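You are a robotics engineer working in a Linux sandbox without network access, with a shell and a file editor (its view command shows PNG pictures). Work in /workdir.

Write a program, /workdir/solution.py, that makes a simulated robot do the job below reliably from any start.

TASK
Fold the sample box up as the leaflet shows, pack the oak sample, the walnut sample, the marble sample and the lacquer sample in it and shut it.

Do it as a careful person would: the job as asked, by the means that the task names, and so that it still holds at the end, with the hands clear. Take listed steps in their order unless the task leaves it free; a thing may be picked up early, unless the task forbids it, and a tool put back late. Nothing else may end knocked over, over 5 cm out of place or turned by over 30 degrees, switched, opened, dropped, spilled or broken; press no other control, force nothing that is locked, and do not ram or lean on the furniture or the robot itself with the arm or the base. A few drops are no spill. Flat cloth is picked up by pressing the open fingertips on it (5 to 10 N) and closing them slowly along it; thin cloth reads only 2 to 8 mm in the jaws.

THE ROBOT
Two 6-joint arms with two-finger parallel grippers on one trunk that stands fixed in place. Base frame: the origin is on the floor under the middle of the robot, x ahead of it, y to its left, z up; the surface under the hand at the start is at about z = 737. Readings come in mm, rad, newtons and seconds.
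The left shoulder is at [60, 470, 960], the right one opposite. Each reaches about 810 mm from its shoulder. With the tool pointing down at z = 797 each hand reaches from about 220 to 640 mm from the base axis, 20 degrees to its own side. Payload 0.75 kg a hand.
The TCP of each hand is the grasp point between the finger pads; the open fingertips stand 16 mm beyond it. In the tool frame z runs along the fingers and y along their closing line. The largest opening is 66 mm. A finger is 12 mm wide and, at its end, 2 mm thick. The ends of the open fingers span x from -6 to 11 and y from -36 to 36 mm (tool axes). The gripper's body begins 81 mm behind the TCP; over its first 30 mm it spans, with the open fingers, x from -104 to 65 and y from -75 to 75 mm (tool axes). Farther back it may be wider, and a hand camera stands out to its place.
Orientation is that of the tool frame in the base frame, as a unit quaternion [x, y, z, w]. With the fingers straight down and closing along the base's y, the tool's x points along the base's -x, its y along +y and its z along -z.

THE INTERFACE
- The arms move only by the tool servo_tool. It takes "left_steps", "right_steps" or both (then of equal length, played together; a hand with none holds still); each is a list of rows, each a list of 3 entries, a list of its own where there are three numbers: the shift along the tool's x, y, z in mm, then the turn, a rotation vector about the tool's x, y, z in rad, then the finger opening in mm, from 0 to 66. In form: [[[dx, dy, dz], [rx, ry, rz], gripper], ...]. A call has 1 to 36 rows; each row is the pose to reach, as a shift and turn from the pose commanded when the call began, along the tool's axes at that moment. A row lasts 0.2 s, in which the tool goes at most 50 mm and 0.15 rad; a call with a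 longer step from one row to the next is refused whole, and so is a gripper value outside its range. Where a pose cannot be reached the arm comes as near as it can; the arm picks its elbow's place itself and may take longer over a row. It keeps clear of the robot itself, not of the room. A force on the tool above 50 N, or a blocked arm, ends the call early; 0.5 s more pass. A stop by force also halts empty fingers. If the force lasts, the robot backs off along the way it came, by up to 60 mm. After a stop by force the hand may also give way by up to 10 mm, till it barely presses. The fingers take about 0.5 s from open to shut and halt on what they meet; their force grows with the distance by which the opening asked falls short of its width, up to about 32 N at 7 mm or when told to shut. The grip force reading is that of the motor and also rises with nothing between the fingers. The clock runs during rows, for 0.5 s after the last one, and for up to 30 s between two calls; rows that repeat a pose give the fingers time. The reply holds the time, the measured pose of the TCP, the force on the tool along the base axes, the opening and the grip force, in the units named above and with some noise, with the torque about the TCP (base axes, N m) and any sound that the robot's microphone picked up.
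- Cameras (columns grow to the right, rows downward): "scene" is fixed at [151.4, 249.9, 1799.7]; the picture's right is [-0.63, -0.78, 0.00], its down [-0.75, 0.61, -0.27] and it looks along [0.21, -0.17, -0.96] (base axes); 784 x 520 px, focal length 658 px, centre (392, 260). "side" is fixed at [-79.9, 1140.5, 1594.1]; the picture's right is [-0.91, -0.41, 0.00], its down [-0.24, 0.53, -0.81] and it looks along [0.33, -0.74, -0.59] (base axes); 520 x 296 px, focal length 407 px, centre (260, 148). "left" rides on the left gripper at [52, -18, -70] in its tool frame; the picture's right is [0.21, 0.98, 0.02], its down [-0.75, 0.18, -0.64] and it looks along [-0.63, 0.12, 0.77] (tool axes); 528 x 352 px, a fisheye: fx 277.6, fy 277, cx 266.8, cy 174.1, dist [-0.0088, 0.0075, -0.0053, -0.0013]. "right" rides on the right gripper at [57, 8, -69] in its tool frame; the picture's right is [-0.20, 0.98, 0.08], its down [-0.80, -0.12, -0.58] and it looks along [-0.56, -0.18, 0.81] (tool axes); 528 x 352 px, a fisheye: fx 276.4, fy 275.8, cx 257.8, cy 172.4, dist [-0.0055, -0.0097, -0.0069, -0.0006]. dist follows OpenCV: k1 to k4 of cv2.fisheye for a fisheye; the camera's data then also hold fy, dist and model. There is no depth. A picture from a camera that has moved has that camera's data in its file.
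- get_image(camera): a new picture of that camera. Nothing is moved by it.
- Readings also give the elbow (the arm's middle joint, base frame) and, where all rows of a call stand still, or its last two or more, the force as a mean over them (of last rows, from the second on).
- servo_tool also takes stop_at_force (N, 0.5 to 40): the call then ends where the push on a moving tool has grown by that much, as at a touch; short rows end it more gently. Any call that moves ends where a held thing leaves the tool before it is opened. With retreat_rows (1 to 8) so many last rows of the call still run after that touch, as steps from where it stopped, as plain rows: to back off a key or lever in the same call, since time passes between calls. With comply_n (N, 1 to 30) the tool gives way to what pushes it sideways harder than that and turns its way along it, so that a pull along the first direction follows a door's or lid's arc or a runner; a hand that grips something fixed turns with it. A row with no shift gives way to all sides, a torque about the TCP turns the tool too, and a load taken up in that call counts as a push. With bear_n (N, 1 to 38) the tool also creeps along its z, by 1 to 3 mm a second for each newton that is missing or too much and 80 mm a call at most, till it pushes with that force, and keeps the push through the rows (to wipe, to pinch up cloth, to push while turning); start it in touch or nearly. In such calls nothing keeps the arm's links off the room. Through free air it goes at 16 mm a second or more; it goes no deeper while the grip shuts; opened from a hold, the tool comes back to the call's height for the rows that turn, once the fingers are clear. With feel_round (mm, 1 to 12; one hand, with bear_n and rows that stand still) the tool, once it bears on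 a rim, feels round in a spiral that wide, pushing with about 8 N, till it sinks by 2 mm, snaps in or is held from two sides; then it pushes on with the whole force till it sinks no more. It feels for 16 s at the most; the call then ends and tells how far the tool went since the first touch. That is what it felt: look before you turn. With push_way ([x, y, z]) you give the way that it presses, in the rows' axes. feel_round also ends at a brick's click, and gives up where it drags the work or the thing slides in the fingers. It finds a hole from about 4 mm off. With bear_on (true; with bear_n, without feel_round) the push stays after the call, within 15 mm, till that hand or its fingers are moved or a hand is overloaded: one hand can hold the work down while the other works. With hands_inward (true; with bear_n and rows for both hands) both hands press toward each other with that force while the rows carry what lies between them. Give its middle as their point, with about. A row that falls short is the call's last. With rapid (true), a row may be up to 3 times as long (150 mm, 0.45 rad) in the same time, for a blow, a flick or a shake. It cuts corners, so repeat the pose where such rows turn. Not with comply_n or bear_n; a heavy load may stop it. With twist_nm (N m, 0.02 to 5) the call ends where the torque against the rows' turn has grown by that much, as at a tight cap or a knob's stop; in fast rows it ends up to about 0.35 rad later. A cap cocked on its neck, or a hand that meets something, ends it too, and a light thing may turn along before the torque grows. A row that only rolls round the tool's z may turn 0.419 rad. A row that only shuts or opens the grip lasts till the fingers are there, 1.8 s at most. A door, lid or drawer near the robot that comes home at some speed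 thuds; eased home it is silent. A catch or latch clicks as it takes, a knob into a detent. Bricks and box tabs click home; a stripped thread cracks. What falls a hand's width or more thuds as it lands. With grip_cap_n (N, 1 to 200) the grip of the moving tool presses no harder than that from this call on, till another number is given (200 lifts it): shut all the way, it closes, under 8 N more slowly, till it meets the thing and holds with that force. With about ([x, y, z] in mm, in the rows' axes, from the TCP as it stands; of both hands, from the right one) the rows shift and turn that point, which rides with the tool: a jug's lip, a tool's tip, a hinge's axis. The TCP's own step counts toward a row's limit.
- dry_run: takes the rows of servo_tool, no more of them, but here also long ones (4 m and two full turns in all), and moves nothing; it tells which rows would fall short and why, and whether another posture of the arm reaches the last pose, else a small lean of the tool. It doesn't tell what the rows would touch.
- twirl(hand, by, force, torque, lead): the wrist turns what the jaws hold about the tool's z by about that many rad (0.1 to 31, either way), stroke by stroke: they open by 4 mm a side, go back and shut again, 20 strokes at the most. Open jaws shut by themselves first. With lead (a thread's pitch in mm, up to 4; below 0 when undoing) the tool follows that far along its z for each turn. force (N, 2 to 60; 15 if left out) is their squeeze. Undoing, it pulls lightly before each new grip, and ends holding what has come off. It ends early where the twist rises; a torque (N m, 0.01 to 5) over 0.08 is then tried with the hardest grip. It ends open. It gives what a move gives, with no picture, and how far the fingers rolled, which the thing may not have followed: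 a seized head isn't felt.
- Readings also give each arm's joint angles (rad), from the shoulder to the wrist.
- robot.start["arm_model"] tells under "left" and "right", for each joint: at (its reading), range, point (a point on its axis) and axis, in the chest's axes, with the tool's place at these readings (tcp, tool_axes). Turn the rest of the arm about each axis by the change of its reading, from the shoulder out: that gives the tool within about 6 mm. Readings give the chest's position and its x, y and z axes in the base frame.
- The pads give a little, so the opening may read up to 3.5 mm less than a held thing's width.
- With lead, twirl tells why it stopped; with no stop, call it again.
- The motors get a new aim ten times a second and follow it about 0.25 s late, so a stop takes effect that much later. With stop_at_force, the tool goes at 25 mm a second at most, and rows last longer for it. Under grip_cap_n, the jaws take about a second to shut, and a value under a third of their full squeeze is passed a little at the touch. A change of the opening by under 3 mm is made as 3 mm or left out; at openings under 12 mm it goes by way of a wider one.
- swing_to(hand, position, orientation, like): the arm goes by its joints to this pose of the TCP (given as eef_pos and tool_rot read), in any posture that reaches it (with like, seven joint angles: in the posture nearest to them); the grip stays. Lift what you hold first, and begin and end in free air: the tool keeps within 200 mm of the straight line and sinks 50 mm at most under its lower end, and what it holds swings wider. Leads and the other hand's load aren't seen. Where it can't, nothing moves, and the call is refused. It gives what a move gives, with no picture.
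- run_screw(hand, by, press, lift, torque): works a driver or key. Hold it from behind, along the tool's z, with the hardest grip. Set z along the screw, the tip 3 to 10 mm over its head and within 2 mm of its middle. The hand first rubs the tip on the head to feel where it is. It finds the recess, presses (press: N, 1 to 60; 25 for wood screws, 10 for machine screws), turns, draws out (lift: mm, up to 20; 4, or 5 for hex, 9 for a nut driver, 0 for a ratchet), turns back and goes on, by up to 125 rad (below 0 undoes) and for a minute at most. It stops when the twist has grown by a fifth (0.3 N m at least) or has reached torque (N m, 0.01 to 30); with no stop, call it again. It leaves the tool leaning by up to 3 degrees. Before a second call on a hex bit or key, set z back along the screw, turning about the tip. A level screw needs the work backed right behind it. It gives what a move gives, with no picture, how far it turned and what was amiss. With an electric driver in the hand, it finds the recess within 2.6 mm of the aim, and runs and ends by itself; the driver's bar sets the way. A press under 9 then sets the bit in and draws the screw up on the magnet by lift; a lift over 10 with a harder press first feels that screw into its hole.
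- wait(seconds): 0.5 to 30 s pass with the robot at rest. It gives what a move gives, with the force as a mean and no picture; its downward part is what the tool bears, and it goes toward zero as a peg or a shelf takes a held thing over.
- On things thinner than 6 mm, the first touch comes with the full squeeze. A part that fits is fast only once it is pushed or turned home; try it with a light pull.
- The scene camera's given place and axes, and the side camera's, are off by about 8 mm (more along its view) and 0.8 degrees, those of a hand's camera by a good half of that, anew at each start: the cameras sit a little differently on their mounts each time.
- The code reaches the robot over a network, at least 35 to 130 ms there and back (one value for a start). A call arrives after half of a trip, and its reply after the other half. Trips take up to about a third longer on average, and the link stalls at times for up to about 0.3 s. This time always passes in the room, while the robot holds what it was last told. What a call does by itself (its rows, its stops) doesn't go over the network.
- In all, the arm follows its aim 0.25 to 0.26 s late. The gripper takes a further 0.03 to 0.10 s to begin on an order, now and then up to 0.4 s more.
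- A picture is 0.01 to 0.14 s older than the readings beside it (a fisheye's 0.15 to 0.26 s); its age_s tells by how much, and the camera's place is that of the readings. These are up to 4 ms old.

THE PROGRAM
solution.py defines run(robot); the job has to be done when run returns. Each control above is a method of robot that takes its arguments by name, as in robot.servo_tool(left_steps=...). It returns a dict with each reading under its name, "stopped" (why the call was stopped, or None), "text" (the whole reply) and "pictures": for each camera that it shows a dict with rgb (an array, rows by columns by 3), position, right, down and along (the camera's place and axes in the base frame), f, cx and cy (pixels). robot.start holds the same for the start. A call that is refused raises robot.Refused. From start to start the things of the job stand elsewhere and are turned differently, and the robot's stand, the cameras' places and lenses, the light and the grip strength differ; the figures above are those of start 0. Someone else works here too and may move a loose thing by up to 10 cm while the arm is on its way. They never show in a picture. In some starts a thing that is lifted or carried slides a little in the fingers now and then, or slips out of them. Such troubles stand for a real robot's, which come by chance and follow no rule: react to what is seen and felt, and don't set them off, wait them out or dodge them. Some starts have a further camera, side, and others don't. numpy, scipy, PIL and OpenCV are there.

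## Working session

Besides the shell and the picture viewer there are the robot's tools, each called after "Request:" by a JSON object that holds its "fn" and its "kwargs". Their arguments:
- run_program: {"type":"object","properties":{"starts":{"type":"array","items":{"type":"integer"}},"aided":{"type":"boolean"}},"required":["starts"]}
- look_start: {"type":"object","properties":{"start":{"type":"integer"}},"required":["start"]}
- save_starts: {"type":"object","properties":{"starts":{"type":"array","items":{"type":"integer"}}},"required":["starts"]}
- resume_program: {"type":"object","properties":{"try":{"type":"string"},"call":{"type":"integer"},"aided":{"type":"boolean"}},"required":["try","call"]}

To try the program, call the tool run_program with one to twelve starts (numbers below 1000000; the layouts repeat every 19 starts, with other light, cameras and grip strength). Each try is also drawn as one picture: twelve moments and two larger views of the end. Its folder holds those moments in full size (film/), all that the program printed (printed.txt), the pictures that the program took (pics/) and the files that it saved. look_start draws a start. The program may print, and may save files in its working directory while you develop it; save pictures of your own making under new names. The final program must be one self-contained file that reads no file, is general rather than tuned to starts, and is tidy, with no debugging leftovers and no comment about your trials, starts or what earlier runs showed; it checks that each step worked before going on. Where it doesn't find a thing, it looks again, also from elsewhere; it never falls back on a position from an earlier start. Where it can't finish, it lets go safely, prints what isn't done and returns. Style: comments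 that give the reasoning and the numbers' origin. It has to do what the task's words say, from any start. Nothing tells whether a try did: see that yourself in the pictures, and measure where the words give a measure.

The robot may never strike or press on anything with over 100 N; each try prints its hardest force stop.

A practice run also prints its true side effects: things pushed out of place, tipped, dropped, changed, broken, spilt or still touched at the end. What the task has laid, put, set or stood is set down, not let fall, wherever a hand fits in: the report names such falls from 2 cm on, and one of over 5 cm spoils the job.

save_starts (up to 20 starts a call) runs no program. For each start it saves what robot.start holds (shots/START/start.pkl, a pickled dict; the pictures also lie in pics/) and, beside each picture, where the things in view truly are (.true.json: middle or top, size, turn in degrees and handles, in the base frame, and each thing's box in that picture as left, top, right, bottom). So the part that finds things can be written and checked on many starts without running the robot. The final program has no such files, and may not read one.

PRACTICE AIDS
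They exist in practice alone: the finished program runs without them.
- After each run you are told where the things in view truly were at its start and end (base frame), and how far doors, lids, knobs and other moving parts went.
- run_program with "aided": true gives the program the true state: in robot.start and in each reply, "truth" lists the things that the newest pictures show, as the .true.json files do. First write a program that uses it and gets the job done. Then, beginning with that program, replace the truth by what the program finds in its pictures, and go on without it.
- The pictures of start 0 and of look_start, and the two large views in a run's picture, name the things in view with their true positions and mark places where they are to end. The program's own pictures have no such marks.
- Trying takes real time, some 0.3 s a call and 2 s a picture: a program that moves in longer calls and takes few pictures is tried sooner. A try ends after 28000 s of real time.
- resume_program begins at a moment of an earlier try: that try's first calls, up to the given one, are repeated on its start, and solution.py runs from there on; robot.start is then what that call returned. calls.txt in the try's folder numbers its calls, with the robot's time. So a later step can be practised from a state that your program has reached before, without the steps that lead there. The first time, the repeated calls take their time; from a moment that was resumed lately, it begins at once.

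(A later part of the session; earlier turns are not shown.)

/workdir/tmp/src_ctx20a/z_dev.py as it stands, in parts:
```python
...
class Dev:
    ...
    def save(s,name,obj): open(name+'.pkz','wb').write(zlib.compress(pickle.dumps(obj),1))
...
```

Request:
{"fn": "run_program", "kwargs": {"starts": [5000,5001,5002,5003,5004,5005,5006,5007,5008,5009]}}

```text
start 5000: the program ran to its end; ended at 2112 s after 901 calls; force stops 2, the hardest at 56 N; side effects: none; picture: runs/157_start5000/film.png
truly, at the start (base frame, mm): sample box middle [424.0, 181.0, 735.0], turned 3.0 degrees; oak sample middle [276.0, -15.0, 743.0], turned 98.0 degrees; sample box inside top [424.0, 183.0, 736.0], turned 3.0 degrees; walnut sample middle [410.0, -159.0, 743.0], turned -80.0 degrees; marble sample middle [541.0, -130.0, 743.0], turned 77.0 degrees; lacquer sample middle [433.0, -62.0, 743.0], turned 95.0 degrees; sample box left side middle [309.0, 174.0, 735.0], turned to 0.0 degrees (shut 90.0, open 0.0); sample box inner wall middle [433.0, 16.0, 735.0], turned to 0.0 degrees (shut 90.0, open 0.0); sample box left back ear middle [303.0, 284.0, 735.0], turned to 0.0 degrees (shut 90.0, open 0.0); sample box left front ear middle [315.0, 62.0, 735.0], turned to -0.0 degrees (shut 90.0, open 0.0); sample box wall top middle [432.0, 43.0, 735.0], turned to -0.0 degrees (shut 90.0, open 0.0); sample box front wall middle [430.0, 70.0, 735.0], turned to -0.0 degrees (shut 90.0, open 0.0); sample box back wall middle [418.0, 291.0, 735.0], turned to -0.0 degrees (shut 90.0, open 0.0); sample box left lid wing middle [306.0, 394.0, 735.0], turned to 0.0 degrees (shut 90.0, open 0.0); sample box right side middle [540.0, 187.0, 735.0], turned to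 0.0 degrees (shut 90.0, open 0.0); sample box lid middle [412.0, 397.0, 735.0], turned to 0.0 degrees (shut 90.0, open 0.0)
truly, at the end (base frame, mm): sample box middle [407.0, -33.0, 735.0], turned -2.0 degrees; oak sample middle [442.0, 4.0, 746.0], turned -1.0 degrees; sample box inside top [407.0, -31.0, 736.0], turned -2.0 degrees; walnut sample middle [377.0, 7.0, 746.0], turned -2.0 degrees; marble sample middle [375.0, -65.0, 746.0], turned 178.0 degrees; lacquer sample middle [441.0, -69.0, 746.0], turned -3.0 degrees; sample box wall top middle [404.0, -117.0, 783.0], turned to 89.8 degrees (shut 90.0, open 0.0); sample box left front ear middle [341.0, -114.0, 759.0], turned to 89.6 degrees (shut 90.0, open 0.0); sample box front wall middle [404.0, -120.0, 759.0], turned to 89.4 degrees (shut 90.0, open 0.0); sample box inner wall middle [404.0, -113.0, 759.0], turned to 89.4 degrees (shut 90.0, open 0.0); sample box lid flap middle [404.0, -108.0, 763.0], turned to 86.8 degrees (shut 90.0, open 0.0); sample box right front ear middle [466.0, -119.0, 759.0], turned to 89.6 degrees (shut 90.0, open 0.0); sample box left back ear middle [345.0, 53.0, 759.0], turned to 89.4 degrees (shut 90.0, open 0.0); sample box back wall middle [410.0, 55.0, 759.0], turned to 87.4 degrees (shut 90.0, open 0.0); sample box left side middle [315.0, -30.0, 759.0], turned to 89.5 degrees (shut 90.0, open 0.0); sample box left lid wing middle [321.0, -26.0, 764.0], turned to 92.6 degrees (shut 90.0, open 0.0)
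truly, parts that move: sample box left side turns from 90 (shut) to 0 (open) degrees: 0 at the start, 0 to 131.1 on the way, 89.5 at the end; sample box inner wall turns from 90 (shut) to 0 (open) degrees: 0 at the start, -0.3 to 123.5 on the way, 89.4 at the end; sample box left back ear turns from 90 (shut) to 0 (open) degrees: 0 at the start, 0 to 155.5 on the way, 89.4 at the end; sample box left front ear turns from 90 (shut) to 0 (open) degrees: -0 at the start, -0.2 to 145.4 on the way, 89.6 at the end; sample box wall top turns from 90 (shut) to 0 (open) degrees: -0 at the start, -0 to 93.8 on the way, 89.8 at the end; sample box front wall turns from 90 (shut) to 0 (open) degrees: -0 at the start, -0.1 to 94.7 on the way, 89.4 at the end; sample box back wall turns from 90 (shut) to 0 (open) degrees: -0 at the start, -0.7 to 90.6 on the way, 87.4 at the end; sample box left lid wing turns from 90 (shut) to 0 (open) degrees: 0 at the start, 0 to 156.2 on the way, 92.6 at the end

start 5001: the program ran to its end; ended at 1656 s after 729 calls; force stops 0; side effects: none; picture: runs/157_start5001/film.png
truly, at the start (base frame, mm): sample box middle [411.0, 118.0, 733.0], turned 6.0 degrees; oak sample middle [558.0, -128.0, 740.0], turned 19.0 degrees; sample box inside top [411.0, 120.0, 734.0], turned 6.0 degrees; walnut sample middle [422.0, -217.0, 740.0], turned -43.0 degrees; marble sample middle [517.0, -280.0, 740.0], turned -156.0 degrees; lacquer sample middle [331.0, -157.0, 740.0], turned 121.0 degrees; sample box left side middle [296.0, 105.0, 733.0], turned to 0.0 degrees (shut 90.0, open 0.0); sample box left front ear middle [309.0, -6.0, 733.0], turned to -0.0 degrees (shut 90.0, open 0.0); sample box front wall middle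 [424.0, 8.0, 733.0], turned to -0.0 degrees (shut 90.0, open 0.0); sample box wall top middle [427.0, -19.0, 733.0], turned to -0.0 degrees (shut 90.0, open 0.0); sample box inner wall middle [430.0, -46.0, 733.0], turned to 0.0 degrees (shut 90.0, open 0.0); sample box left back ear middle [284.0, 215.0, 733.0], turned to 0.0 degrees (shut 90.0, open 0.0); sample box back wall middle [399.0, 229.0, 733.0], turned to -0.0 degrees (shut 90.0, open 0.0); sample box right side middle [526.0, 131.0, 733.0], turned to 0.0 degrees (shut 90.0, open 0.0); sample box right front ear middle [539.0, 20.0, 733.0], turned to -0.0 degrees (shut 90.0, open 0.0); sample box right back ear middle [513.0, 241.0, 733.0], turned to 0.0 degrees (shut 90.0, open 0.0)
truly, at the end (base frame, mm): sample box middle [400.0, -19.0, 733.0], turned 0.0 degrees; oak sample middle [433.0, 22.0, 743.0], turned 0.0 degrees; sample box inside top [400.0, -17.0, 734.0], turned 0.0 degrees; walnut sample middle [367.0, 23.0, 743.0], turned 0.0 degrees; marble sample middle [364.0, -48.0, 743.0], turned 179.0 degrees; lacquer sample middle [433.0, -48.0, 743.0], turned 179.0 degrees; sample box wall top middle [399.0, -103.0, 781.0], turned to 88.2 degrees (shut 90.0, open 0.0); sample box left front ear middle [337.0, -102.0, 757.0], turned to 89.6 degrees (shut 90.0, open 0.0); sample box front wall middle [399.0, -106.0, 757.0], turned to 89.4 degrees (shut 90.0, open 0.0); sample box inner wall middle [399.0, -99.0, 757.0], turned to 91.0 degrees (shut 90.0, open 0.0); sample box lid flap middle [399.0, -94.0, 761.0], turned to 86.9 degrees (shut 90.0, open 0.0); sample box left back ear middle [336.0, 65.0, 757.0], turned to 89.4 degrees (shut 90.0, open 0.0); sample box right front ear middle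 [462.0, -103.0, 757.0], turned to 89.6 degrees (shut 90.0, open 0.0); sample box back wall middle [400.0, 69.0, 757.0], turned to 87.4 degrees (shut 90.0, open 0.0); sample box right back ear middle [465.0, 64.0, 757.0], turned to 89.4 degrees (shut 90.0, open 0.0); sample box left side middle [308.0, -18.0, 757.0], turned to 89.6 degrees (shut 90.0, open 0.0)
truly, parts that move: sample box left side turns from 90 (shut) to 0 (open) degrees: 0 at the start, 0 to 135.9 on the way, 89.6 at the end; sample box left front ear turns from 90 (shut) to 0 (open) degrees: -0 at the start, -3 to 144.8 on the way, 89.6 at the end; sample box front wall turns from 90 (shut) to 0 (open) degrees: -0 at the start, -0.1 to 90.6 on the way, 89.4 at the end; sample box wall top turns from 90 (shut) to 0 (open) degrees: -0 at the start, -0 to 94 on the way, 88.2 at the end; sample box inner wall turns from 90 (shut) to 0 (open) degrees: 0 at the start, -0.3 to 125.9 on the way, 91 at the end; sample box left back ear turns from 90 (shut) to 0 (open) degrees: 0 at the start, -3 to 155.8 on the way, 89.4 at the end; sample box back wall turns from 90 (shut) to 0 (open) degrees: -0 at the start, -2.6 to 90.6 on the way, 87.4 at the end; sample box right side turns from 90 (shut) to 0 (open) degrees: 0 at the start, 0 to 128.1 on the way, 89.6 at the end

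start 5002: the simulator could not run this start; take another

start 5003: the program ran to its end; ended at 1700 s after 735 calls; force stops 0; side effects: none; picture: runs/157_start5003/film.png
truly, at the start (base frame, mm): sample box middle [345.0, 307.0, 740.0], turned 17.0 degrees; oak sample middle [500.0, 26.0, 748.0], turned -1.0 degrees; sample box inside top [344.0, 308.0, 742.0], turned 17.0 degrees; walnut sample middle [383.0, -49.0, 748.0], turned -178.0 degrees; marble sample middle [270.0, -27.0, 748.0], turned 157.0 degrees; lacquer sample middle [477.0, -122.0, 748.0], turned 107.0 degrees; sample box front wall middle [377.0, 201.0, 740.0], turned to -0.0 degrees (shut 90.0, open 0.0); sample box left side middle [234.0, 273.0, 740.0], turned to 0.0 degrees (shut 90.0, open 0.0); sample box back wall middle [312.0, 413.0, 740.0], turned to -0.0 degrees (shut 90.0, open 0.0); sample box right side middle [455.0, 341.0, 740.0], turned to 0.0 degrees (shut 90.0, open 0.0); sample box wall top middle [385.0, 175.0, 740.0], turned to -0.0 degrees (shut 90.0, open 0.0); sample box left front ear middle [267.0, 165.0, 740.0], turned to -0.0 degrees (shut 90.0, open 0.0); sample box left back ear middle [202.0, 378.0, 740.0], turned to 0.0 degrees (shut 90.0, open 0.0); sample box right front ear middle [488.0, 233.0, 740.0], turned to -0.0 degrees (shut 90.0, open 0.0); sample box right back ear middle [422.0, 446.0, 740.0], turned to 0.0 degrees (shut 90.0, open 0.0); sample box inner wall middle [393.0, 149.0, 740.0], turned to 0.0 degrees (shut 90.0, open 0.0)
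truly, at the end (base frame, mm): sample box middle [394.0, -16.0, 740.0], turned 1.0 degrees; oak sample middle [428.0, 30.0, 751.0], turned 0.0 degrees; sample box inside top [394.0, -15.0, 742.0], turned 1.0 degrees; walnut sample middle [363.0, 25.0, 751.0], turned -179.0 degrees; marble sample middle [430.0, -40.0, 751.0], turned 179.0 degrees; lacquer sample middle [361.0, -48.0, 751.0], turned 179.0 degrees; sample box left front ear middle [333.0, -100.0, 765.0], turned to 89.6 degrees (shut 90.0, open 0.0); sample box wall top middle [395.0, -100.0, 788.0], turned to 88.9 degrees (shut 90.0, open 0.0); sample box front wall middle [395.0, -103.0, 764.0], turned to 89.4 degrees (shut 90.0, open 0.0); sample box inner wall middle [395.0, -96.0, 765.0], turned to 90.3 degrees (shut 90.0, open 0.0); sample box lid flap middle [395.0, -91.0, 769.0], turned to 86.9 degrees (shut 90.0, open 0.0); sample box left back ear middle [329.0, 66.0, 764.0], turned to 89.4 degrees (shut 90.0, open 0.0); leaflet middle [648.0, 406.0, 871.0], turned -76.0 degrees; sample box back wall middle [393.0, 71.0, 764.0], turned to 87.4 degrees (shut 90.0, open 0.0); sample box right back ear middle [458.0, 68.0, 764.0], turned to 89.4 degrees (shut 90.0, open 0.0); sample box left side middle [303.0, -17.0, 764.0], turned to 89.6 degrees (shut 90.0, open 0.0)
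truly, parts that move: sample box front wall turns from 90 (shut) to 0 (open) degrees: -0 at the start, -1.7 to 91.6 on the way, 89.4 at the end; sample box left side turns from 90 (shut) to 0 (open) degrees: 0 at the start, 0 to 135.9 on the way, 89.6 at the end; sample box back wall turns from 90 (shut) to 0 (open) degrees: -0 at the start, -2.1 to 90.6 on the way, 87.4 at the end; sample box right side turns from 90 (shut) to 0 (open) degrees: 0 at the start, 0 to 133.1 on the way, 89.6 at the end; sample box wall top turns from 90 (shut) to 0 (open) degrees: -0 at the start, -0 to 93.9 on the way, 88.9 at the end; sample box left front ear turns from 90 (shut) to 0 (open) degrees: -0 at the start, -3 to 146.1 on the way, 89.6 at the end; sample box left back ear turns from 90 (shut) to 0 (open) degrees: 0 at the start, -3 to 155.4 on the way, 89.4 at the end; sample box right front ear turns from 90 (shut) to 0 (open) degrees: -0 at the start, -0 to 146.5 on the way, 89.6 at the end

start 5004: the program ran to its end; ended at 1679 s after 710 calls; force stops 0; side effects: none; picture: runs/157_start5004/film.png
truly, at the start (base frame, mm): sample box middle [379.0, 164.0, 734.0], turned 13.0 degrees; oak sample middle [431.0, -102.0, 741.0], turned 3.0 degrees; sample box inside top [379.0, 166.0, 735.0], turned 13.0 degrees; walnut sample middle [492.0, -225.0, 741.0], turned -179.0 degrees; marble sample middle [391.0, -264.0, 741.0], turned -126.0 degrees; lacquer sample middle [316.0, -112.0, 741.0], turned 12.0 degrees; sample box inner wall middle [415.0, 3.0, 734.0], turned to 0.0 degrees (shut 90.0, open 0.0); sample box left front ear middle [291.0, 29.0, 734.0], turned to -0.0 degrees (shut 90.0, open 0.0); sample box left side middle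 [266.0, 139.0, 734.0], turned to 0.0 degrees (shut 90.0, open 0.0); sample box wall top middle [409.0, 29.0, 734.0], turned to -0.0 degrees (shut 90.0, open 0.0); sample box front wall middle [403.0, 56.0, 734.0], turned to -0.0 degrees (shut 90.0, open 0.0); sample box left back ear middle [242.0, 246.0, 734.0], turned to 0.0 degrees (shut 90.0, open 0.0); sample box back wall middle [355.0, 272.0, 734.0], turned to -0.0 degrees (shut 90.0, open 0.0); sample box right front ear middle [516.0, 80.0, 734.0], turned to -0.0 degrees (shut 90.0, open 0.0); sample box right side middle [492.0, 190.0, 734.0], turned to 0.0 degrees (shut 90.0, open 0.0); sample box left lid wing middle [228.0, 355.0, 734.0], turned to 0.0 degrees (shut 90.0, open 0.0)
truly, at the end (base frame, mm): sample box middle [403.0, -30.0, 734.0], turned -1.0 degrees; oak sample middle [437.0, 9.0, 744.0], turned -1.0 degrees; sample box inside top [403.0, -28.0, 735.0], turned -1.0 degrees; walnut sample middle [371.0, 13.0, 744.0], turned -180.0 degrees; marble sample middle [370.0, -61.0, 744.0], turned -1.0 degrees; lacquer sample middle [436.0, -63.0, 744.0], turned -2.0 degrees; sample box wall top middle [402.0, -113.0, 782.0], turned to 88.3 degrees (shut 90.0, open 0.0); sample box left front ear middle [339.0, -112.0, 758.0], turned to 89.6 degrees (shut 90.0, open 0.0); sample box front wall middle [401.0, -117.0, 758.0], turned to 89.4 degrees (shut 90.0, open 0.0); sample box inner wall middle [402.0, -110.0, 758.0], turned to 90.9 degrees (shut 90.0, open 0.0); sample box lid flap middle [402.0, -105.0, 760.0], turned to 86.4 degrees (shut 90.0, open 0.0); sample box left back ear middle [339.0, 55.0, 758.0], turned to 89.4 degrees (shut 90.0, open 0.0); sample box back wall middle [404.0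, 58.0, 758.0], turned to 87.4 degrees (shut 90.0, open 0.0); sample box left side middle [311.0, -29.0, 758.0], turned to 89.6 degrees (shut 90.0, open 0.0); sample box left lid wing middle [317.0, -24.0, 762.0], turned to 92.2 degrees (shut 90.0, open 0.0); sample box lid middle [403.0, -23.0, 781.0], turned to 93.3 degrees (shut 90.0, open 0.0)
truly, parts that move: sample box inner wall turns from 90 (shut) to 0 (open) degrees: 0 at the start, -0.4 to 124.2 on the way, 90.9 at the end; sample box left front ear turns from 90 (shut) to 0 (open) degrees: -0 at the start, -4.5 to 142.5 on the way, 89.6 at the end; sample box left side turns from 90 (shut) to 0 (open) degrees: 0 at the start, 0 to 136.7 on the way, 89.6 at the end; sample box wall top turns from 90 (shut) to 0 (open) degrees: -0 at the start, -0.1 to 93.9 on the way, 88.3 at the end; sample box front wall turns from 90 (shut) to 0 (open) degrees: -0 at the start, -0.1 to 90.7 on the way, 89.4 at the end; sample box left back ear turns from 90 (shut) to 0 (open) degrees: 0 at the start, -4.5 to 154.5 on the way, 89.4 at the end; sample box back wall turns from 90 (shut) to 0 (open) degrees: -0 at the start, -0.8 to 90.6 on the way, 87.4 at the end; sample box right front ear turns from 90 (shut) to 0 (open) degrees: -0 at the start, -0.2 to 148.4 on the way, 89.6 at the end

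start 5005: the program ran to its end; ended at 1774 s after 766 calls; force stops 0; side effects: none; picture: runs/157_start5005/film.png
truly, at the start (base frame, mm): sample box middle [374.0, 224.0, 732.0], turned 8.0 degrees; oak sample middle [386.0, -147.0, 739.0], turned 111.0 degrees; sample box inside top [374.0, 226.0, 733.0], turned 8.0 degrees; walnut sample middle [297.0, -45.0, 739.0], turned -160.0 degrees; marble sample middle [510.0, -135.0, 739.0], turned -128.0 degrees; lacquer sample middle [313.0, -211.0, 739.0], turned 168.0 degrees; sample box left front ear middle [275.0, 97.0, 732.0], turned to -0.0 degrees (shut 90.0, open 0.0); sample box front wall middle [389.0, 114.0, 732.0], turned to -0.0 degrees (shut 90.0, open 0.0); sample box wall top middle [393.0, 87.0, 732.0], turned to -0.0 degrees (shut 90.0, open 0.0); sample box left side middle [259.0, 208.0, 732.0], turned to 0.0 degrees (shut 90.0, open 0.0); sample box inner wall middle [397.0, 61.0, 732.0], turned to 0.0 degrees (shut 90.0, open 0.0); sample box right front ear middle [504.0, 129.0, 732.0], turned to -0.0 degrees (shut 90.0, open 0.0); sample box right side middle [489.0, 240.0, 732.0], turned to 0.0 degrees (shut 90.0, open 0.0); sample box left back ear middle [245.0, 317.0, 732.0], turned to 0.0 degrees (shut 90.0, open 0.0); sample box back wall middle [359.0, 334.0, 732.0], turned to -0.0 degrees (shut 90.0, open 0.0); sample box right back ear middle [473.0, 349.0, 732.0], turned to 0.0 degrees (shut 90.0, open 0.0)
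truly, at the end (base frame, mm): sample box middle [397.0, -25.0, 732.0], turned 2.0 degrees; oak sample middle [428.0, 20.0, 742.0], turned -177.0 degrees; sample box inside top [396.0, -23.0, 733.0], turned 2.0 degrees; walnut sample middle [364.0, 13.0, 742.0], turned -177.0 degrees; marble sample middle [431.0, -55.0, 742.0], turned 3.0 degrees; lacquer sample middle [366.0, -58.0, 742.0], turned -177.0 degrees; sample box left front ear middle [337.0, -110.0, 756.0], turned to 89.6 degrees (shut 90.0, open 0.0); sample box wall top middle [399.0, -108.0, 780.0], turned to 89.6 degrees (shut 90.0, open 0.0); sample box front wall middle [399.0, -111.0, 756.0], turned to 89.4 degrees (shut 90.0, open 0.0); sample box inner wall middle [399.0, -104.0, 756.0], turned to 89.5 degrees (shut 90.0, open 0.0); sample box lid flap middle [399.0, -100.0, 760.0], turned to 86.9 degrees (shut 90.0, open 0.0); sample box right front ear middle [462.0, -106.0, 756.0], turned to 89.6 degrees (shut 90.0, open 0.0); sample box left back ear middle [329.0, 57.0, 756.0], turned to 89.4 degrees (shut 90.0, open 0.0); sample box back wall middle [394.0, 63.0, 756.0], turned to 87.4 degrees (shut 90.0, open 0.0); sample box left side middle [305.0, -28.0, 756.0], turned to 89.6 degrees (shut 90.0, open 0.0); sample box left lid wing middle [310.0, -24.0, 761.0], turned to 92.8 degrees (shut 90.0, open 0.0)
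truly, parts that move: sample box left front ear turns from 90 (shut) to 0 (open) degrees: -0 at the start, -0.9 to 144 on the way, 89.6 at the end; sample box front wall turns from 90 (shut) to 0 (open) degrees: -0 at the start, -0.1 to 91.5 on the way, 89.4 at the end; sample box wall top turns from 90 (shut) to 0 (open) degrees: -0 at the start, -0.1 to 93.9 on the way, 89.6 at the end; sample box left side turns from 90 (shut) to 0 (open) degrees: 0 at the start, 0 to 134.7 on the way, 89.6 at the end; sample box inner wall turns from 90 (shut) to 0 (open) degrees: 0 at the start, -0.3 to 123.6 on the way, 89.5 at the end; sample box right front ear turns from 90 (shut) to 0 (open) degrees: -0 at the start, -0.8 to 145 on the way, 89.6 at the end; sample box right side turns from 90 (shut) to 0 (open) degrees: 0 at the start, 0 to 134.5 on the way, 89.6 at the end; sample box left back ear turns from 90 (shut) to 0 (open) degrees: 0 at the start, -0.9 to 156.2 on the way, 89.4 at the end

start 5006: the program ran to its end; ended at 1758 s after 773 calls; force stops 0; side effects: none; picture: runs/157_start5006/film.png
truly, at the start (base frame, mm): sample box middle [412.0, 219.0, 739.0], turned -13.0 degrees; oak sample middle [319.0, -197.0, 746.0], turned 74.0 degrees; sample box inside top [413.0, 221.0, 741.0], turned -13.0 degrees; walnut sample middle [614.0, -166.0, 746.0], turned 9.0 degrees; marble sample middle [310.0, -34.0, 746.0], turned -129.0 degrees; lacquer sample middle [447.0, -78.0, 746.0], turned -33.0 degrees; sample box left side middle [300.0, 245.0, 739.0], turned to 0.0 degrees (shut 90.0, open 0.0); sample box front wall middle [387.0, 111.0, 739.0], turned to -0.0 degrees (shut 90.0, open 0.0); sample box wall top middle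 [381.0, 84.0, 739.0], turned to -0.0 degrees (shut 90.0, open 0.0); sample box left front ear middle [274.0, 136.0, 739.0], turned to -0.0 degrees (shut 90.0, open 0.0); sample box inner wall middle [375.0, 58.0, 739.0], turned to 0.0 degrees (shut 90.0, open 0.0); sample box back wall middle [438.0, 327.0, 739.0], turned to -0.0 degrees (shut 90.0, open 0.0); sample box right side middle [525.0, 193.0, 739.0], turned to 0.0 degrees (shut 90.0, open 0.0); sample box left back ear middle [325.0, 353.0, 739.0], turned to 0.0 degrees (shut 90.0, open 0.0); sample box right front ear middle [499.0, 83.0, 739.0], turned to -0.0 degrees (shut 90.0, open 0.0); sample box right back ear middle [550.0, 300.0, 739.0], turned to 0.0 degrees (shut 90.0, open 0.0)
truly, at the end (base frame, mm): sample box middle [397.0, -27.0, 739.0], turned 2.0 degrees; oak sample middle [430.0, 16.0, 749.0], turned 1.0 degrees; sample box inside top [397.0, -25.0, 741.0], turned 2.0 degrees; walnut sample middle [364.0, 13.0, 749.0], turned -179.0 degrees; marble sample middle [431.0, -54.0, 749.0], turned 1.0 degrees; lacquer sample middle [366.0, -55.0, 749.0], turned 2.0 degrees; sample box left front ear middle [337.0, -112.0, 763.0], turned to 89.6 degrees (shut 90.0, open 0.0); sample box wall top middle [399.0, -110.0, 787.0], turned to 91.9 degrees (shut 90.0, open 0.0); sample box front wall middle [399.0, -113.0, 763.0], turned to 89.4 degrees (shut 90.0, open 0.0); sample box inner wall middle [399.0, -106.0, 763.0], turned to 87.2 degrees (shut 90.0, open 0.0); sample box lid flap middle [399.0, -102.0, 767.0], turned to 86.8 degrees (shut 90.0, open 0.0); sample box right front ear middle [462.0, -108.0, 763.0], turned to 89.6 degrees (shut 90.0, open 0.0); sample box left back ear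 middle [330.0, 55.0, 763.0], turned to 89.4 degrees (shut 90.0, open 0.0); sample box back wall middle [394.0, 61.0, 763.0], turned to 87.4 degrees (shut 90.0, open 0.0); sample box left side middle [305.0, -29.0, 763.0], turned to 89.6 degrees (shut 90.0, open 0.0); sample box left lid wing middle [311.0, -25.0, 768.0], turned to 92.3 degrees (shut 90.0, open 0.0)
truly, parts that move: sample box left side turns from 90 (shut) to 0 (open) degrees: 0 at the start, 0 to 135.9 on the way, 89.6 at the end; sample box front wall turns from 90 (shut) to 0 (open) degrees: -0 at the start, -0.1 to 90.6 on the way, 89.4 at the end; sample box wall top turns from 90 (shut) to 0 (open) degrees: -0 at the start, -0.1 to 94.1 on the way, 91.9 at the end; sample box left front ear turns from 90 (shut) to 0 (open) degrees: -0 at the start, -3 to 142 on the way, 89.6 at the end; sample box inner wall turns from 90 (shut) to 0 (open) degrees: 0 at the start, -0.2 to 105.8 on the way, 87.2 at the end; sample box back wall turns from 90 (shut) to 0 (open) degrees: -0 at the start, -1.1 to 90.6 on the way, 87.4 at the end; sample box right side turns from 90 (shut) to 0 (open) degrees: 0 at the start, 0 to 132.8 on the way, 89.6 at the end; sample box left back ear turns from 90 (shut) to 0 (open) degrees: 0 at the start, -3 to 154.7 on the way, 89.4 at the end

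start 5007: the program ran to its end; ended at 2019 s after 920 calls; force stops 0; side effects: none; picture: runs/157_start5007/film.png
truly, at the start (base frame, mm): sample box middle [321.0, 123.0, 738.0], turned 24.0 degrees; oak sample middle [631.0, -154.0, 745.0], turned 67.0 degrees; sample box inside top [321.0, 124.0, 740.0], turned 24.0 degrees; walnut sample middle [515.0, 144.0, 745.0], turned -55.0 degrees; marble sample middle [453.0, -104.0, 745.0], turned -92.0 degrees; lacquer sample middle [536.0, -8.0, 745.0], turned 119.0 degrees; sample box right side middle [427.0, 170.0, 738.0], turned to 0.0 degrees (shut 90.0, open 0.0); sample box right back ear middle [381.0, 271.0, 738.0], turned to 0.0 degrees (shut 90.0, open 0.0); sample box back wall middle [276.0, 224.0, 738.0], turned to -0.0 degrees (shut 90.0, open 0.0); sample box right front ear middle [473.0, 68.0, 738.0], turned to -0.0 degrees (shut 90.0, open 0.0); sample box front wall middle [367.0, 22.0, 738.0], turned to -0.0 degrees (shut 90.0, open 0.0); sample box right lid wing middle [327.0, 366.0, 738.0], turned to 0.0 degrees (shut 90.0, open 0.0); sample box lid middle [232.0, 320.0, 738.0], turned to 0.0 degrees (shut 90.0, open 0.0); sample box wall top middle [378.0, -3.0, 738.0], turned to -0.0 degrees (shut 90.0, open 0.0); sample box left side middle [216.0, 75.0, 738.0], turned to 0.0 degrees (shut 90.0, open 0.0); sample box left back ear middle [171.0, 176.0, 738.0], turned to 0.0 degrees (shut 90.0, open 0.0)
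truly, at the end (base frame, mm): sample box middle [397.0, -33.0, 738.0], turned 1.0 degrees; oak sample middle [426.0, 9.0, 748.0], turned -178.0 degrees; sample box inside top [397.0, -32.0, 740.0], turned 1.0 degrees; walnut sample middle [363.0, -3.0, 748.0], turned 1.0 degrees; marble sample middle [429.0, -63.0, 748.0], turned 2.0 degrees; lacquer sample middle [363.0, -68.0, 748.0], turned -180.0 degrees; leaflet middle [585.0, 408.0, 869.0], turned -50.0 degrees; sample box left front ear middle [337.0, -118.0, 762.0], turned to 89.6 degrees (shut 90.0, open 0.0); sample box wall top middle [399.0, -117.0, 786.0], turned to 88.5 degrees (shut 90.0, open 0.0); sample box front wall middle [399.0, -120.0, 762.0], turned to 89.4 degrees (shut 90.0, open 0.0); sample box inner wall middle [399.0, -113.0, 763.0], turned to 90.6 degrees (shut 90.0, open 0.0); sample box lid flap middle [399.0, -109.0, 766.0], turned to 86.7 degrees (shut 90.0, open 0.0); sample box right front ear middle [462.0, -115.0, 762.0], turned to 89.6 degrees (shut 90.0, open 0.0); sample box left back ear middle [330.0, 48.0, 762.0], turned to 89.4 degrees (shut 90.0, open 0.0); sample box back wall middle [395.0, 54.0, 762.0], turned to 87.4 degrees (shut 90.0, open 0.0); sample box left side middle [305.0, -36.0, 762.0], turned to 89.5 degrees (shut 90.0, open 0.0)
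truly, parts that move: sample box right side turns from 90 (shut) to 0 (open) degrees: 0 at the start, 0 to 134.3 on the way, 89.3 at the end; sample box right back ear turns from 90 (shut) to 0 (open) degrees: 0 at the start, -0.3 to 156.6 on the way, 89.4 at the end; sample box back wall turns from 90 (shut) to 0 (open) degrees: -0 at the start, -2.6 to 90.6 on the way, 87.4 at the end; sample box right front ear turns from 90 (shut) to 0 (open) degrees: -0 at the start, -0.3 to 145.8 on the way, 89.6 at the end; sample box front wall turns from 90 (shut) to 0 (open) degrees: -0 at the start, -1.8 to 90.7 on the way, 89.4 at the end; sample box right lid wing turns from 90 (shut) to 0 (open) degrees: 0 at the start, -0.5 to 153.5 on the way, 90.9 at the end; sample box lid turns from 90 (shut) to 0 (open) degrees: 0 at the start, -2.3 to 92.9 on the way, 92.9 at the end; sample box wall top turns from 90 (shut) to 0 (open) degrees: -0 at the start, -0 to 93.9 on the way, 88.5 at the end

start 5008: the program ran to its end; ended at 1781 s after 785 calls; force stops 0; side effects: none; picture: runs/157_start5008/film.png
truly, at the start (base frame, mm): sample box middle [403.0, 100.0, 733.0], turned 20.0 degrees; oak sample middle [577.0, -250.0, 740.0], turned 61.0 degrees; sample box inside top [402.0, 101.0, 735.0], turned 20.0 degrees; walnut sample middle [507.0, -172.0, 740.0], turned -176.0 degrees; marble sample middle [467.0, -295.0, 740.0], turned 35.0 degrees; lacquer sample middle [331.0, -172.0, 740.0], turned -84.0 degrees; sample box left side middle [294.0, 61.0, 733.0], turned to 0.0 degrees (shut 90.0, open 0.0); sample box left front ear middle [332.0, -45.0, 733.0], turned to -0.0 degrees (shut 90.0, open 0.0); sample box inner wall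 middle [458.0, -56.0, 733.0], turned to -0.0 degrees (shut 90.0, open 0.0); sample box left back ear middle [257.0, 165.0, 733.0], turned to 0.0 degrees (shut 90.0, open 0.0); sample box front wall middle [440.0, -5.0, 733.0], turned to -0.0 degrees (shut 90.0, open 0.0); sample box wall top middle [449.0, -30.0, 733.0], turned to -0.0 degrees (shut 90.0, open 0.0); sample box back wall middle [366.0, 204.0, 733.0], turned to -0.0 degrees (shut 90.0, open 0.0); sample box left lid wing middle [230.0, 271.0, 733.0], turned to 0.0 degrees (shut 90.0, open 0.0); sample box right side middle [512.0, 139.0, 733.0], turned to 0.0 degrees (shut 90.0, open 0.0); sample box right front ear middle [549.0, 33.0, 733.0], turned to -0.0 degrees (shut 90.0, open 0.0)
truly, at the end (base frame, mm): sample box middle [408.0, -26.0, 733.0], turned 2.0 degrees; oak sample middle [440.0, 12.0, 743.0], turned 4.0 degrees; sample box inside top [408.0, -25.0, 735.0], turned 2.0 degrees; walnut sample middle [375.0, 14.0, 743.0], turned -177.0 degrees; marble sample middle [377.0, -57.0, 743.0], turned -178.0 degrees; lacquer sample middle [443.0, -55.0, 743.0], turned 2.0 degrees; sample box left front ear middle [348.0, -112.0, 757.0], turned to 89.6 degrees (shut 90.0, open 0.0); sample box wall top middle [411.0, -110.0, 781.0], turned to 89.7 degrees (shut 90.0, open 0.0); sample box front wall middle [411.0, -113.0, 757.0], turned to 89.4 degrees (shut 90.0, open 0.0); sample box inner wall middle [411.0, -106.0, 758.0], turned to 89.4 degrees (shut 90.0, open 0.0); sample box lid flap middle [410.0, -102.0, 761.0], turned to 86.8 degrees (shut 90.0, open 0.0); sample box left back ear middle [341.0, 55.0, 757.0], turned to 89.4 degrees (shut 90.0, open 0.0); sample box right front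 ear middle [473.0, -108.0, 757.0], turned to 89.6 degrees (shut 90.0, open 0.0); sample box back wall middle [405.0, 61.0, 757.0], turned to 87.4 degrees (shut 90.0, open 0.0); sample box left side middle [316.0, -29.0, 757.0], turned to 89.6 degrees (shut 90.0, open 0.0); sample box left lid wing middle [322.0, -25.0, 762.0], turned to 92.1 degrees (shut 90.0, open 0.0)
truly, parts that move: sample box left side turns from 90 (shut) to 0 (open) degrees: 0 at the start, 0 to 134.3 on the way, 89.6 at the end; sample box left front ear turns from 90 (shut) to 0 (open) degrees: -0 at the start, -0.4 to 143.3 on the way, 89.6 at the end; sample box inner wall turns from 90 (shut) to 0 (open) degrees: -0 at the start, -0.2 to 124.9 on the way, 89.4 at the end; sample box left back ear turns from 90 (shut) to 0 (open) degrees: 0 at the start, -0.3 to 153.6 on the way, 89.4 at the end; sample box front wall turns from 90 (shut) to 0 (open) degrees: -0 at the start, -0.1 to 94.5 on the way, 89.4 at the end; sample box wall top turns from 90 (shut) to 0 (open) degrees: -0 at the start, -0 to 93.9 on the way, 89.7 at the end; sample box back wall turns from 90 (shut) to 0 (open) degrees: -0 at the start, -2.4 to 90.6 on the way, 87.4 at the end; sample box left lid wing turns from 90 (shut) to 0 (open) degrees: 0 at the start, 0 to 155 on the way, 92.1 at the end

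start 5009: the program ran to its end; ended at 1968 s after 862 calls; force stops 0; side effects: none; picture: runs/157_start5009/film.png
truly, at the start (base frame, mm): sample box middle [275.0, 244.0, 739.0], turned 43.0 degrees; oak sample middle [517.0, 18.0, 746.0], turned -51.0 degrees; sample box inside top [274.0, 245.0, 740.0], turned 43.0 degrees; walnut sample middle [426.0, 23.0, 746.0], turned -90.0 degrees; marble sample middle [566.0, 128.0, 746.0], turned -27.0 degrees; lacquer sample middle [546.0, 226.0, 746.0], turned -101.0 degrees; leaflet middle [486.0, 574.0, 870.0], turned -42.0 degrees; sample box left front ear middle [268.0, 83.0, 739.0], turned to -0.0 degrees (shut 90.0, open 0.0); sample box inner wall middle [388.0, 123.0, 739.0], turned to 0.0 degrees (shut 90.0, open 0.0); sample box wall top middle [370.0, 143.0, 739.0], turned to -0.0 degrees (shut 90.0, open 0.0); sample box front wall middle [351.0, 163.0, 739.0], turned to -0.0 degrees (shut 90.0, open 0.0); sample box right back ear middle [284.0, 403.0, 739.0], turned to 0.0 degrees (shut 90.0, open 0.0); sample box right side middle [360.0, 323.0, 739.0], turned to 0.0 degrees (shut 90.0, open 0.0); sample box right lid wing middle [202.0, 476.0, 739.0], turned to 0.0 degrees (shut 90.0, open 0.0); sample box left side middle [191.0, 164.0, 739.0], turned to 0.0 degrees (shut 90.0, open 0.0); sample box back wall middle [200.0, 324.0, 739.0], turned to -0.0 degrees (shut 90.0, open 0.0)
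truly, at the end (base frame, mm): sample box middle [431.0, 10.0, 739.0], turned 21.0 degrees; oak sample middle [452.0, 61.0, 749.0], turned 21.0 degrees; sample box inside top [431.0, 12.0, 740.0], turned 21.0 degrees; walnut sample middle [390.0, 41.0, 749.0], turned 22.0 degrees; marble sample middle [415.0, -23.0, 749.0], turned 22.0 degrees; lacquer sample middle [479.0, 0.0, 749.0], turned -158.0 degrees; leaflet middle [486.0, 574.0, 870.0], turned -42.0 degrees; sample box left front ear middle [403.0, -90.0, 763.0], turned to 89.6 degrees (shut 90.0, open 0.0); sample box back wall middle [400.0, 92.0, 763.0], turned to 87.4 degrees (shut 90.0, open 0.0); sample box right back ear middle [462.0, 112.0, 763.0], turned to 89.4 degrees (shut 90.0, open 0.0); sample box wall top middle [462.0, -68.0, 787.0], turned to 90.5 degrees (shut 90.0, open 0.0); sample box front wall middle [463.0, -71.0, 763.0], turned to 89.4 degrees (shut 90.0, open 0.0); sample box inner wall middle [460.0, -64.0, 763.0], turned to 88.6 degrees (shut 90.0, open 0.0); sample box lid flap middle [459.0, -60.0, 767.0], turned to 86.9 degrees (shut 90.0, open 0.0); sample box left side middle [346.0, -23.0, 763.0], turned to 89.6 degrees (shut 90.0, open 0.0); sample box left lid wing middle [350.0, -17.0, 768.0], turned to 92.6 degrees (shut 90.0, open 0.0)
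truly, parts that move: sample box left front ear turns from 90 (shut) to 0 (open) degrees: -0 at the start, -0.4 to 143.2 on the way, 89.6 at the end; sample box inner wall turns from 90 (shut) to 0 (open) degrees: 0 at the start, 0 to 109 on the way, 88.6 at the end; sample box wall top turns from 90 (shut) to 0 (open) degrees: -0 at the start, -0.1 to 97.3 on the way, 90.5 at the end; sample box front wall turns from 90 (shut) to 0 (open) degrees: -0 at the start, -0.1 to 91.4 on the way, 89.4 at the end; sample box right back ear turns from 90 (shut) to 0 (open) degrees: 0 at the start, -0.6 to 160.5 on the way, 89.4 at the end; sample box right side turns from 90 (shut) to 0 (open) degrees: 0 at the start, 0 to 134.5 on the way, 89.3 at the end; sample box right lid wing turns from 90 (shut) to 0 (open) degrees: 0 at the start, 0 to 146.2 on the way, 87.7 at the end; sample box left side turns from 90 (shut) to 0 (open) degrees: 0 at the start, 0 to 134.4 on the way, 89.6 at the end
```

```bash
cd /workdir; for d in runs/157_*; do echo "== $d: $(cat $d/printed.txt 2>/dev/null | head -5)"; done; ls runs/157_start5002 2>/dev/null | head; ls runs/157_start5000/film; python3 - <<'E'
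from PIL import Image
import glob
ims=[]
for d in sorted(glob.glob('/workdir/runs/157_start*')):
    fs=sorted(glob.glob(d+'/film/*'))
    if fs: print(d,len(fs),fs[-3:],Image.open(fs[-1]).size)
E
```

```text
== runs/157_start5000: 
== runs/157_start5001: 
== runs/157_start5002: 
== runs/157_start5003: 
== runs/157_start5004: 
== runs/157_start5005: 
== runs/157_start5006: 
== runs/157_start5007: 
== runs/157_start5008: 
== runs/157_start5009: 
pics
printed.txt
solution.py
00_0s.png
01_47s.png
02_106s.png
03_203s.png
04_318s.png
05_495s.png
06_692s.png
07_860s.png
08_1062s.png
09_1462s.png
10_1804s.png
11_2112s.png
/workdir/runs/157_start5000 12 ['/workdir/runs/157_start5000/film/09_1462s.png', '/workdir/runs/157_start5000/film/10_1804s.png', '/workdir/runs/157_start5000/film/11_2112s.png'] (640, 400)
/workdir/runs/157_start5001 12 ['/workdir/runs/157_start5001/film/09_1157s.png', '/workdir/runs/157_start5001/film/10_1363s.png', '/workdir/runs/157_start5001/film/11_1656s.png'] (640, 400)
/workdir/runs/157_start5003 12 ['/workdir/runs/157_start5003/film/09_1148s.png', '/workdir/runs/157_start5003/film/10_1414s.png', '/workdir/runs/157_start5003/film/11_1700s.png'] (640, 400)
/workdir/runs/157_start5004 12 ['/workdir/runs/157_start5004/film/09_1161s.png', '/workdir/runs/157_start5004/film/10_1431s.png', '/workdir/runs/157_start5004/film/11_1679s.png'] (640, 400)
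/workdir/runs/157_start5005 12 ['/workdir/runs/157_start5005/film/09_1181s.png', '/workdir/runs/157_start5005/film/10_1464s.png', '/workdir/runs/157_start5005/film/11_1774s.png'] (640, 400)
/workdir/runs/157_start5006 12 ['/workdir/runs/157_start5006/film/09_1184s.png', '/workdir/runs/157_start5006/film/10_1473s.png', '/workdir/runs/157_start5006/film/11_1758s.png'] (640, 400)
/workdir/runs/157_start5007 12 ['/workdir/runs/157_start5007/film/09_1351s.png', '/workdir/runs/157_start5007/film/10_1670s.png', '/workdir/runs/157_start5007/film/11_2019s.png'] (640, 400)
/workdir/runs/157_start5008 12 ['/workdir/runs/157_start5008/film/09_1180s.png', '/workdir/runs/157_start5008/film/10_1460s.png', '/workdir/runs/157_start5008/film/11_1781s.png'] (640, 400)
/workdir/runs/157_start5009 12 ['/workdir/runs/157_start5009/film/09_1264s.png', '/workdir/runs/157_start5009/film/10_1650s.png', '/workdir/runs/157_start5009/film/11_1968s.png'] (640, 400)
```

```bash
cd /workdir && ls runs/157_start5002/pics | wc -l; ls runs/157_start5002/pics | tail -4; ls runs/157_start5001/pics | wc -l; ls runs/157_start5001/pics | tail -4; grep -i -n "stopped\|force" runs/157_start5000/calls.txt | head -5 | cut -c1-250; python3 - <<'E'
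from PIL import Image, ImageDraw
import glob
ds=[d for d in sorted(glob.glob('/workdir/runs/157_start*')) if glob.glob(d+'/film/*')]
W=Image.new('RGB',(640*3,400*3))
for i,d in enumerate(ds):
    im=Image.open(sorted(glob.glob(d+'/film/*'))[-1]).convert('RGB'); ImageDraw.Draw(im).text((5,380),d[-4:],fill=(255,0,0))
    W.paste(im,(640*(i%3),400*(i//3)))
W.save('/workdir/tmp/ends157.png')
E
```

```text
394
977_right.json
977_right.png
980_right.json
980_right.png
208
788_right.json
788_right.png
790_right.json
790_right.png
```

View /workdir/tmp/ends157.png

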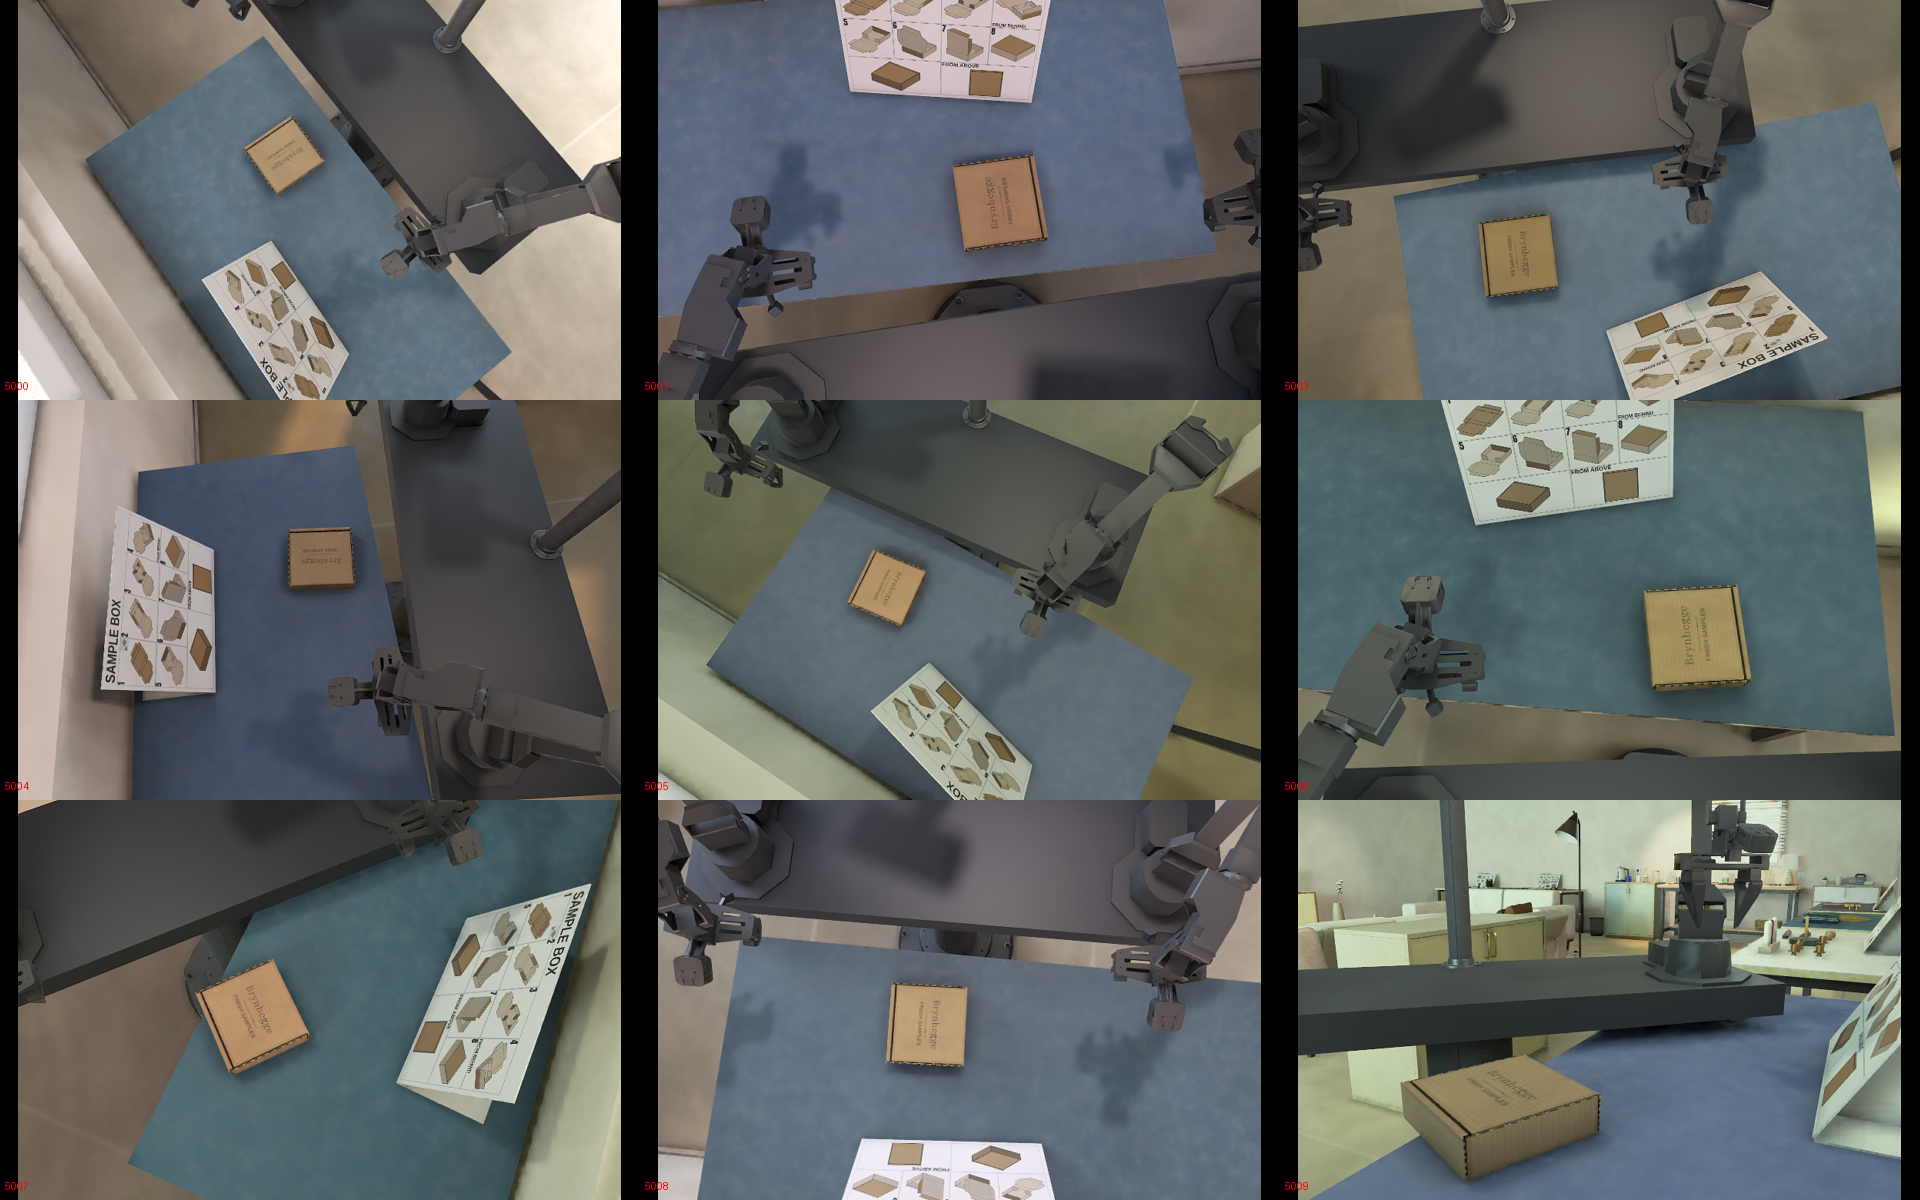

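```bash
cd /workdir && ls runs/157_start5002/pics/*.png | xargs -n1 basename | sed 's/.png//' | tr '\n' ' '; echo; echo; ls runs/157_start5001/pics/*.png | xargs -n1 basename | sed 's/.png//' | tr '\n' ' '; ls -la --time-style=full-iso runs/157_start5002/pics | sed -n '4p;$p'; ls -la --time-style=full-iso runs/157_start5007/pics | sed -n '4p;$p'; python3 - <<'E'
from PIL import Image, ImageDraw
import glob,os
fs=sorted(glob.glob('/workdir/runs/157_start5002/pics/*.png'),key=lambda f:int(os.path.basename(f).split('_')[0]))
sel=fs[::5][-40:]
W=Image.new('RGB',(264*8,176*5))
for i,f in enumerate(sel):
    im=Image.open(f).convert('RGB').resize((264,176)); ImageDraw.Draw(im).text((5,5),os.path.basename(f),fill=(255,0,0))
    W.paste(im,(264*(i%8),176*(i//8)))
W.save('/workdir/tmp/s5002.png')
E
```

```text
000_left 000_right 000_scene 000_side 006_scene 008_left 011_right 015_left 017_left 020_left 022_left 025_left 027_left 032_right 034_right 036_right 039_right 042_right 044_right 055_scene 058_right 063_right 081_right 087_right 1008_right 1010_right 1013_right 1015_right 1018_right 1020_right 1032_left 1034_left 103_right 1042_right 1044_right 1057_right 1059_right 1061_right 1063_right 1071_right 1074_right 109_right 1102_right 1104_right 1107_right 1109_right 1111_right 1113_right 1125_left 1127_left 1134_right 1136_right 1149_right 1151_right 1153_right 1155_right 1157_right 1159_right 1162_left 1165_right 1173_right 1176_right 1190_right 1192_right 1194_right 1196_right 1208_left 1210_left 1216_right 1218_right 128_left 131_left 172_left 174_left 194_left 196_left 209_left 211_left 231_left 233_left 249_left 251_left 266_left 268_left 271_left 273_left 275_left 278_right 282_right 285_right 327_left 329_left 333_left 335_left 337_left 339_left 368_left 370_left 377_left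 380_left 397_left 400_left 406_right 417_left 419_left 450_left 452_left 461_left 464_left 476_left 479_left 488_left 490_left 501_left 503_left 516_left 518_left 529_left 531_left 533_left 535_left 539_left 542_right 544_right 546_right 565_right 567_right 583_right 586_right 601_right 603_right 623_right 625_right 633_right 636_right 679_right 681_right 683_right 685_right 692_right 695_right 696_scene 722_right 724_right 727_right 729_right 731_right 734_right 742_right 744_right 757_right 759_right 761_right 763_right 766_right 768_right 771_left 774_right 786_left 788_left 789_scene 800_left 802_left 811_right 814_right 827_right 829_right 832_right 834_right 841_right 844_right 872_right 875_right 878_right 880_right 882_right 884_right 895_left 897_left 904_right 906_right 920_right 922_right 924_right 926_right 934_right 937_right 950_right 952_right 954_right 956_right 958_right 960_right 964_left 967_right 977_right 980_right 

000_left 000_right 000_scene 000_side 006_scene 008_left 011_right 015_left 017_left 020_left 022_left 025_left 027_left 031_right 034_right 036_right 039_right 043_right 045_right 067_scene 069_right 075_right 093_right 097_right 115_right 120_right 162_left 164_left 166_left 169_left 171_left 175_right 178_right 182_right 228_left 230_left 239_left 241_left 258_left 261_left 273_left 275_left 305_left 308_left 316_left 319_left 331_left 334_left 343_left 345_left 360_left 362_left 377_left 379_left 394_right 396_right 399_left 401_left 404_left 408_right 410_right 412_right 436_right 438_right 452_right 454_right 465_right 467_right 482_right 484_right 504_right 506_right 512_right 515_right 569_right 571_right 600_left 602_left 613_left 615_left 626_left 628_left 639_left 641_left 652_left 654_left 659_right 662_right 678_right 680_right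 683_right 699_right 701_right 707_right 720_right 722_right 725_right 743_right 749_left 751_left 760_right 763_right 788_right 790_right -rw-r--r-- 1 agent agent    275 1970-01-01 00:00:00.000000000 +0000 000_left.json
-rw-r--r-- 1 agent agent 218184 1970-01-01 00:00:00.000000000 +0000 980_right.png
-rw-r--r-- 1 agent agent    273 1970-01-01 00:00:00.000000000 +0000 000_left.json
-rw-r--r-- 1 agent agent 232371 1970-01-01 00:00:00.000000000 +0000 984_right.png
```

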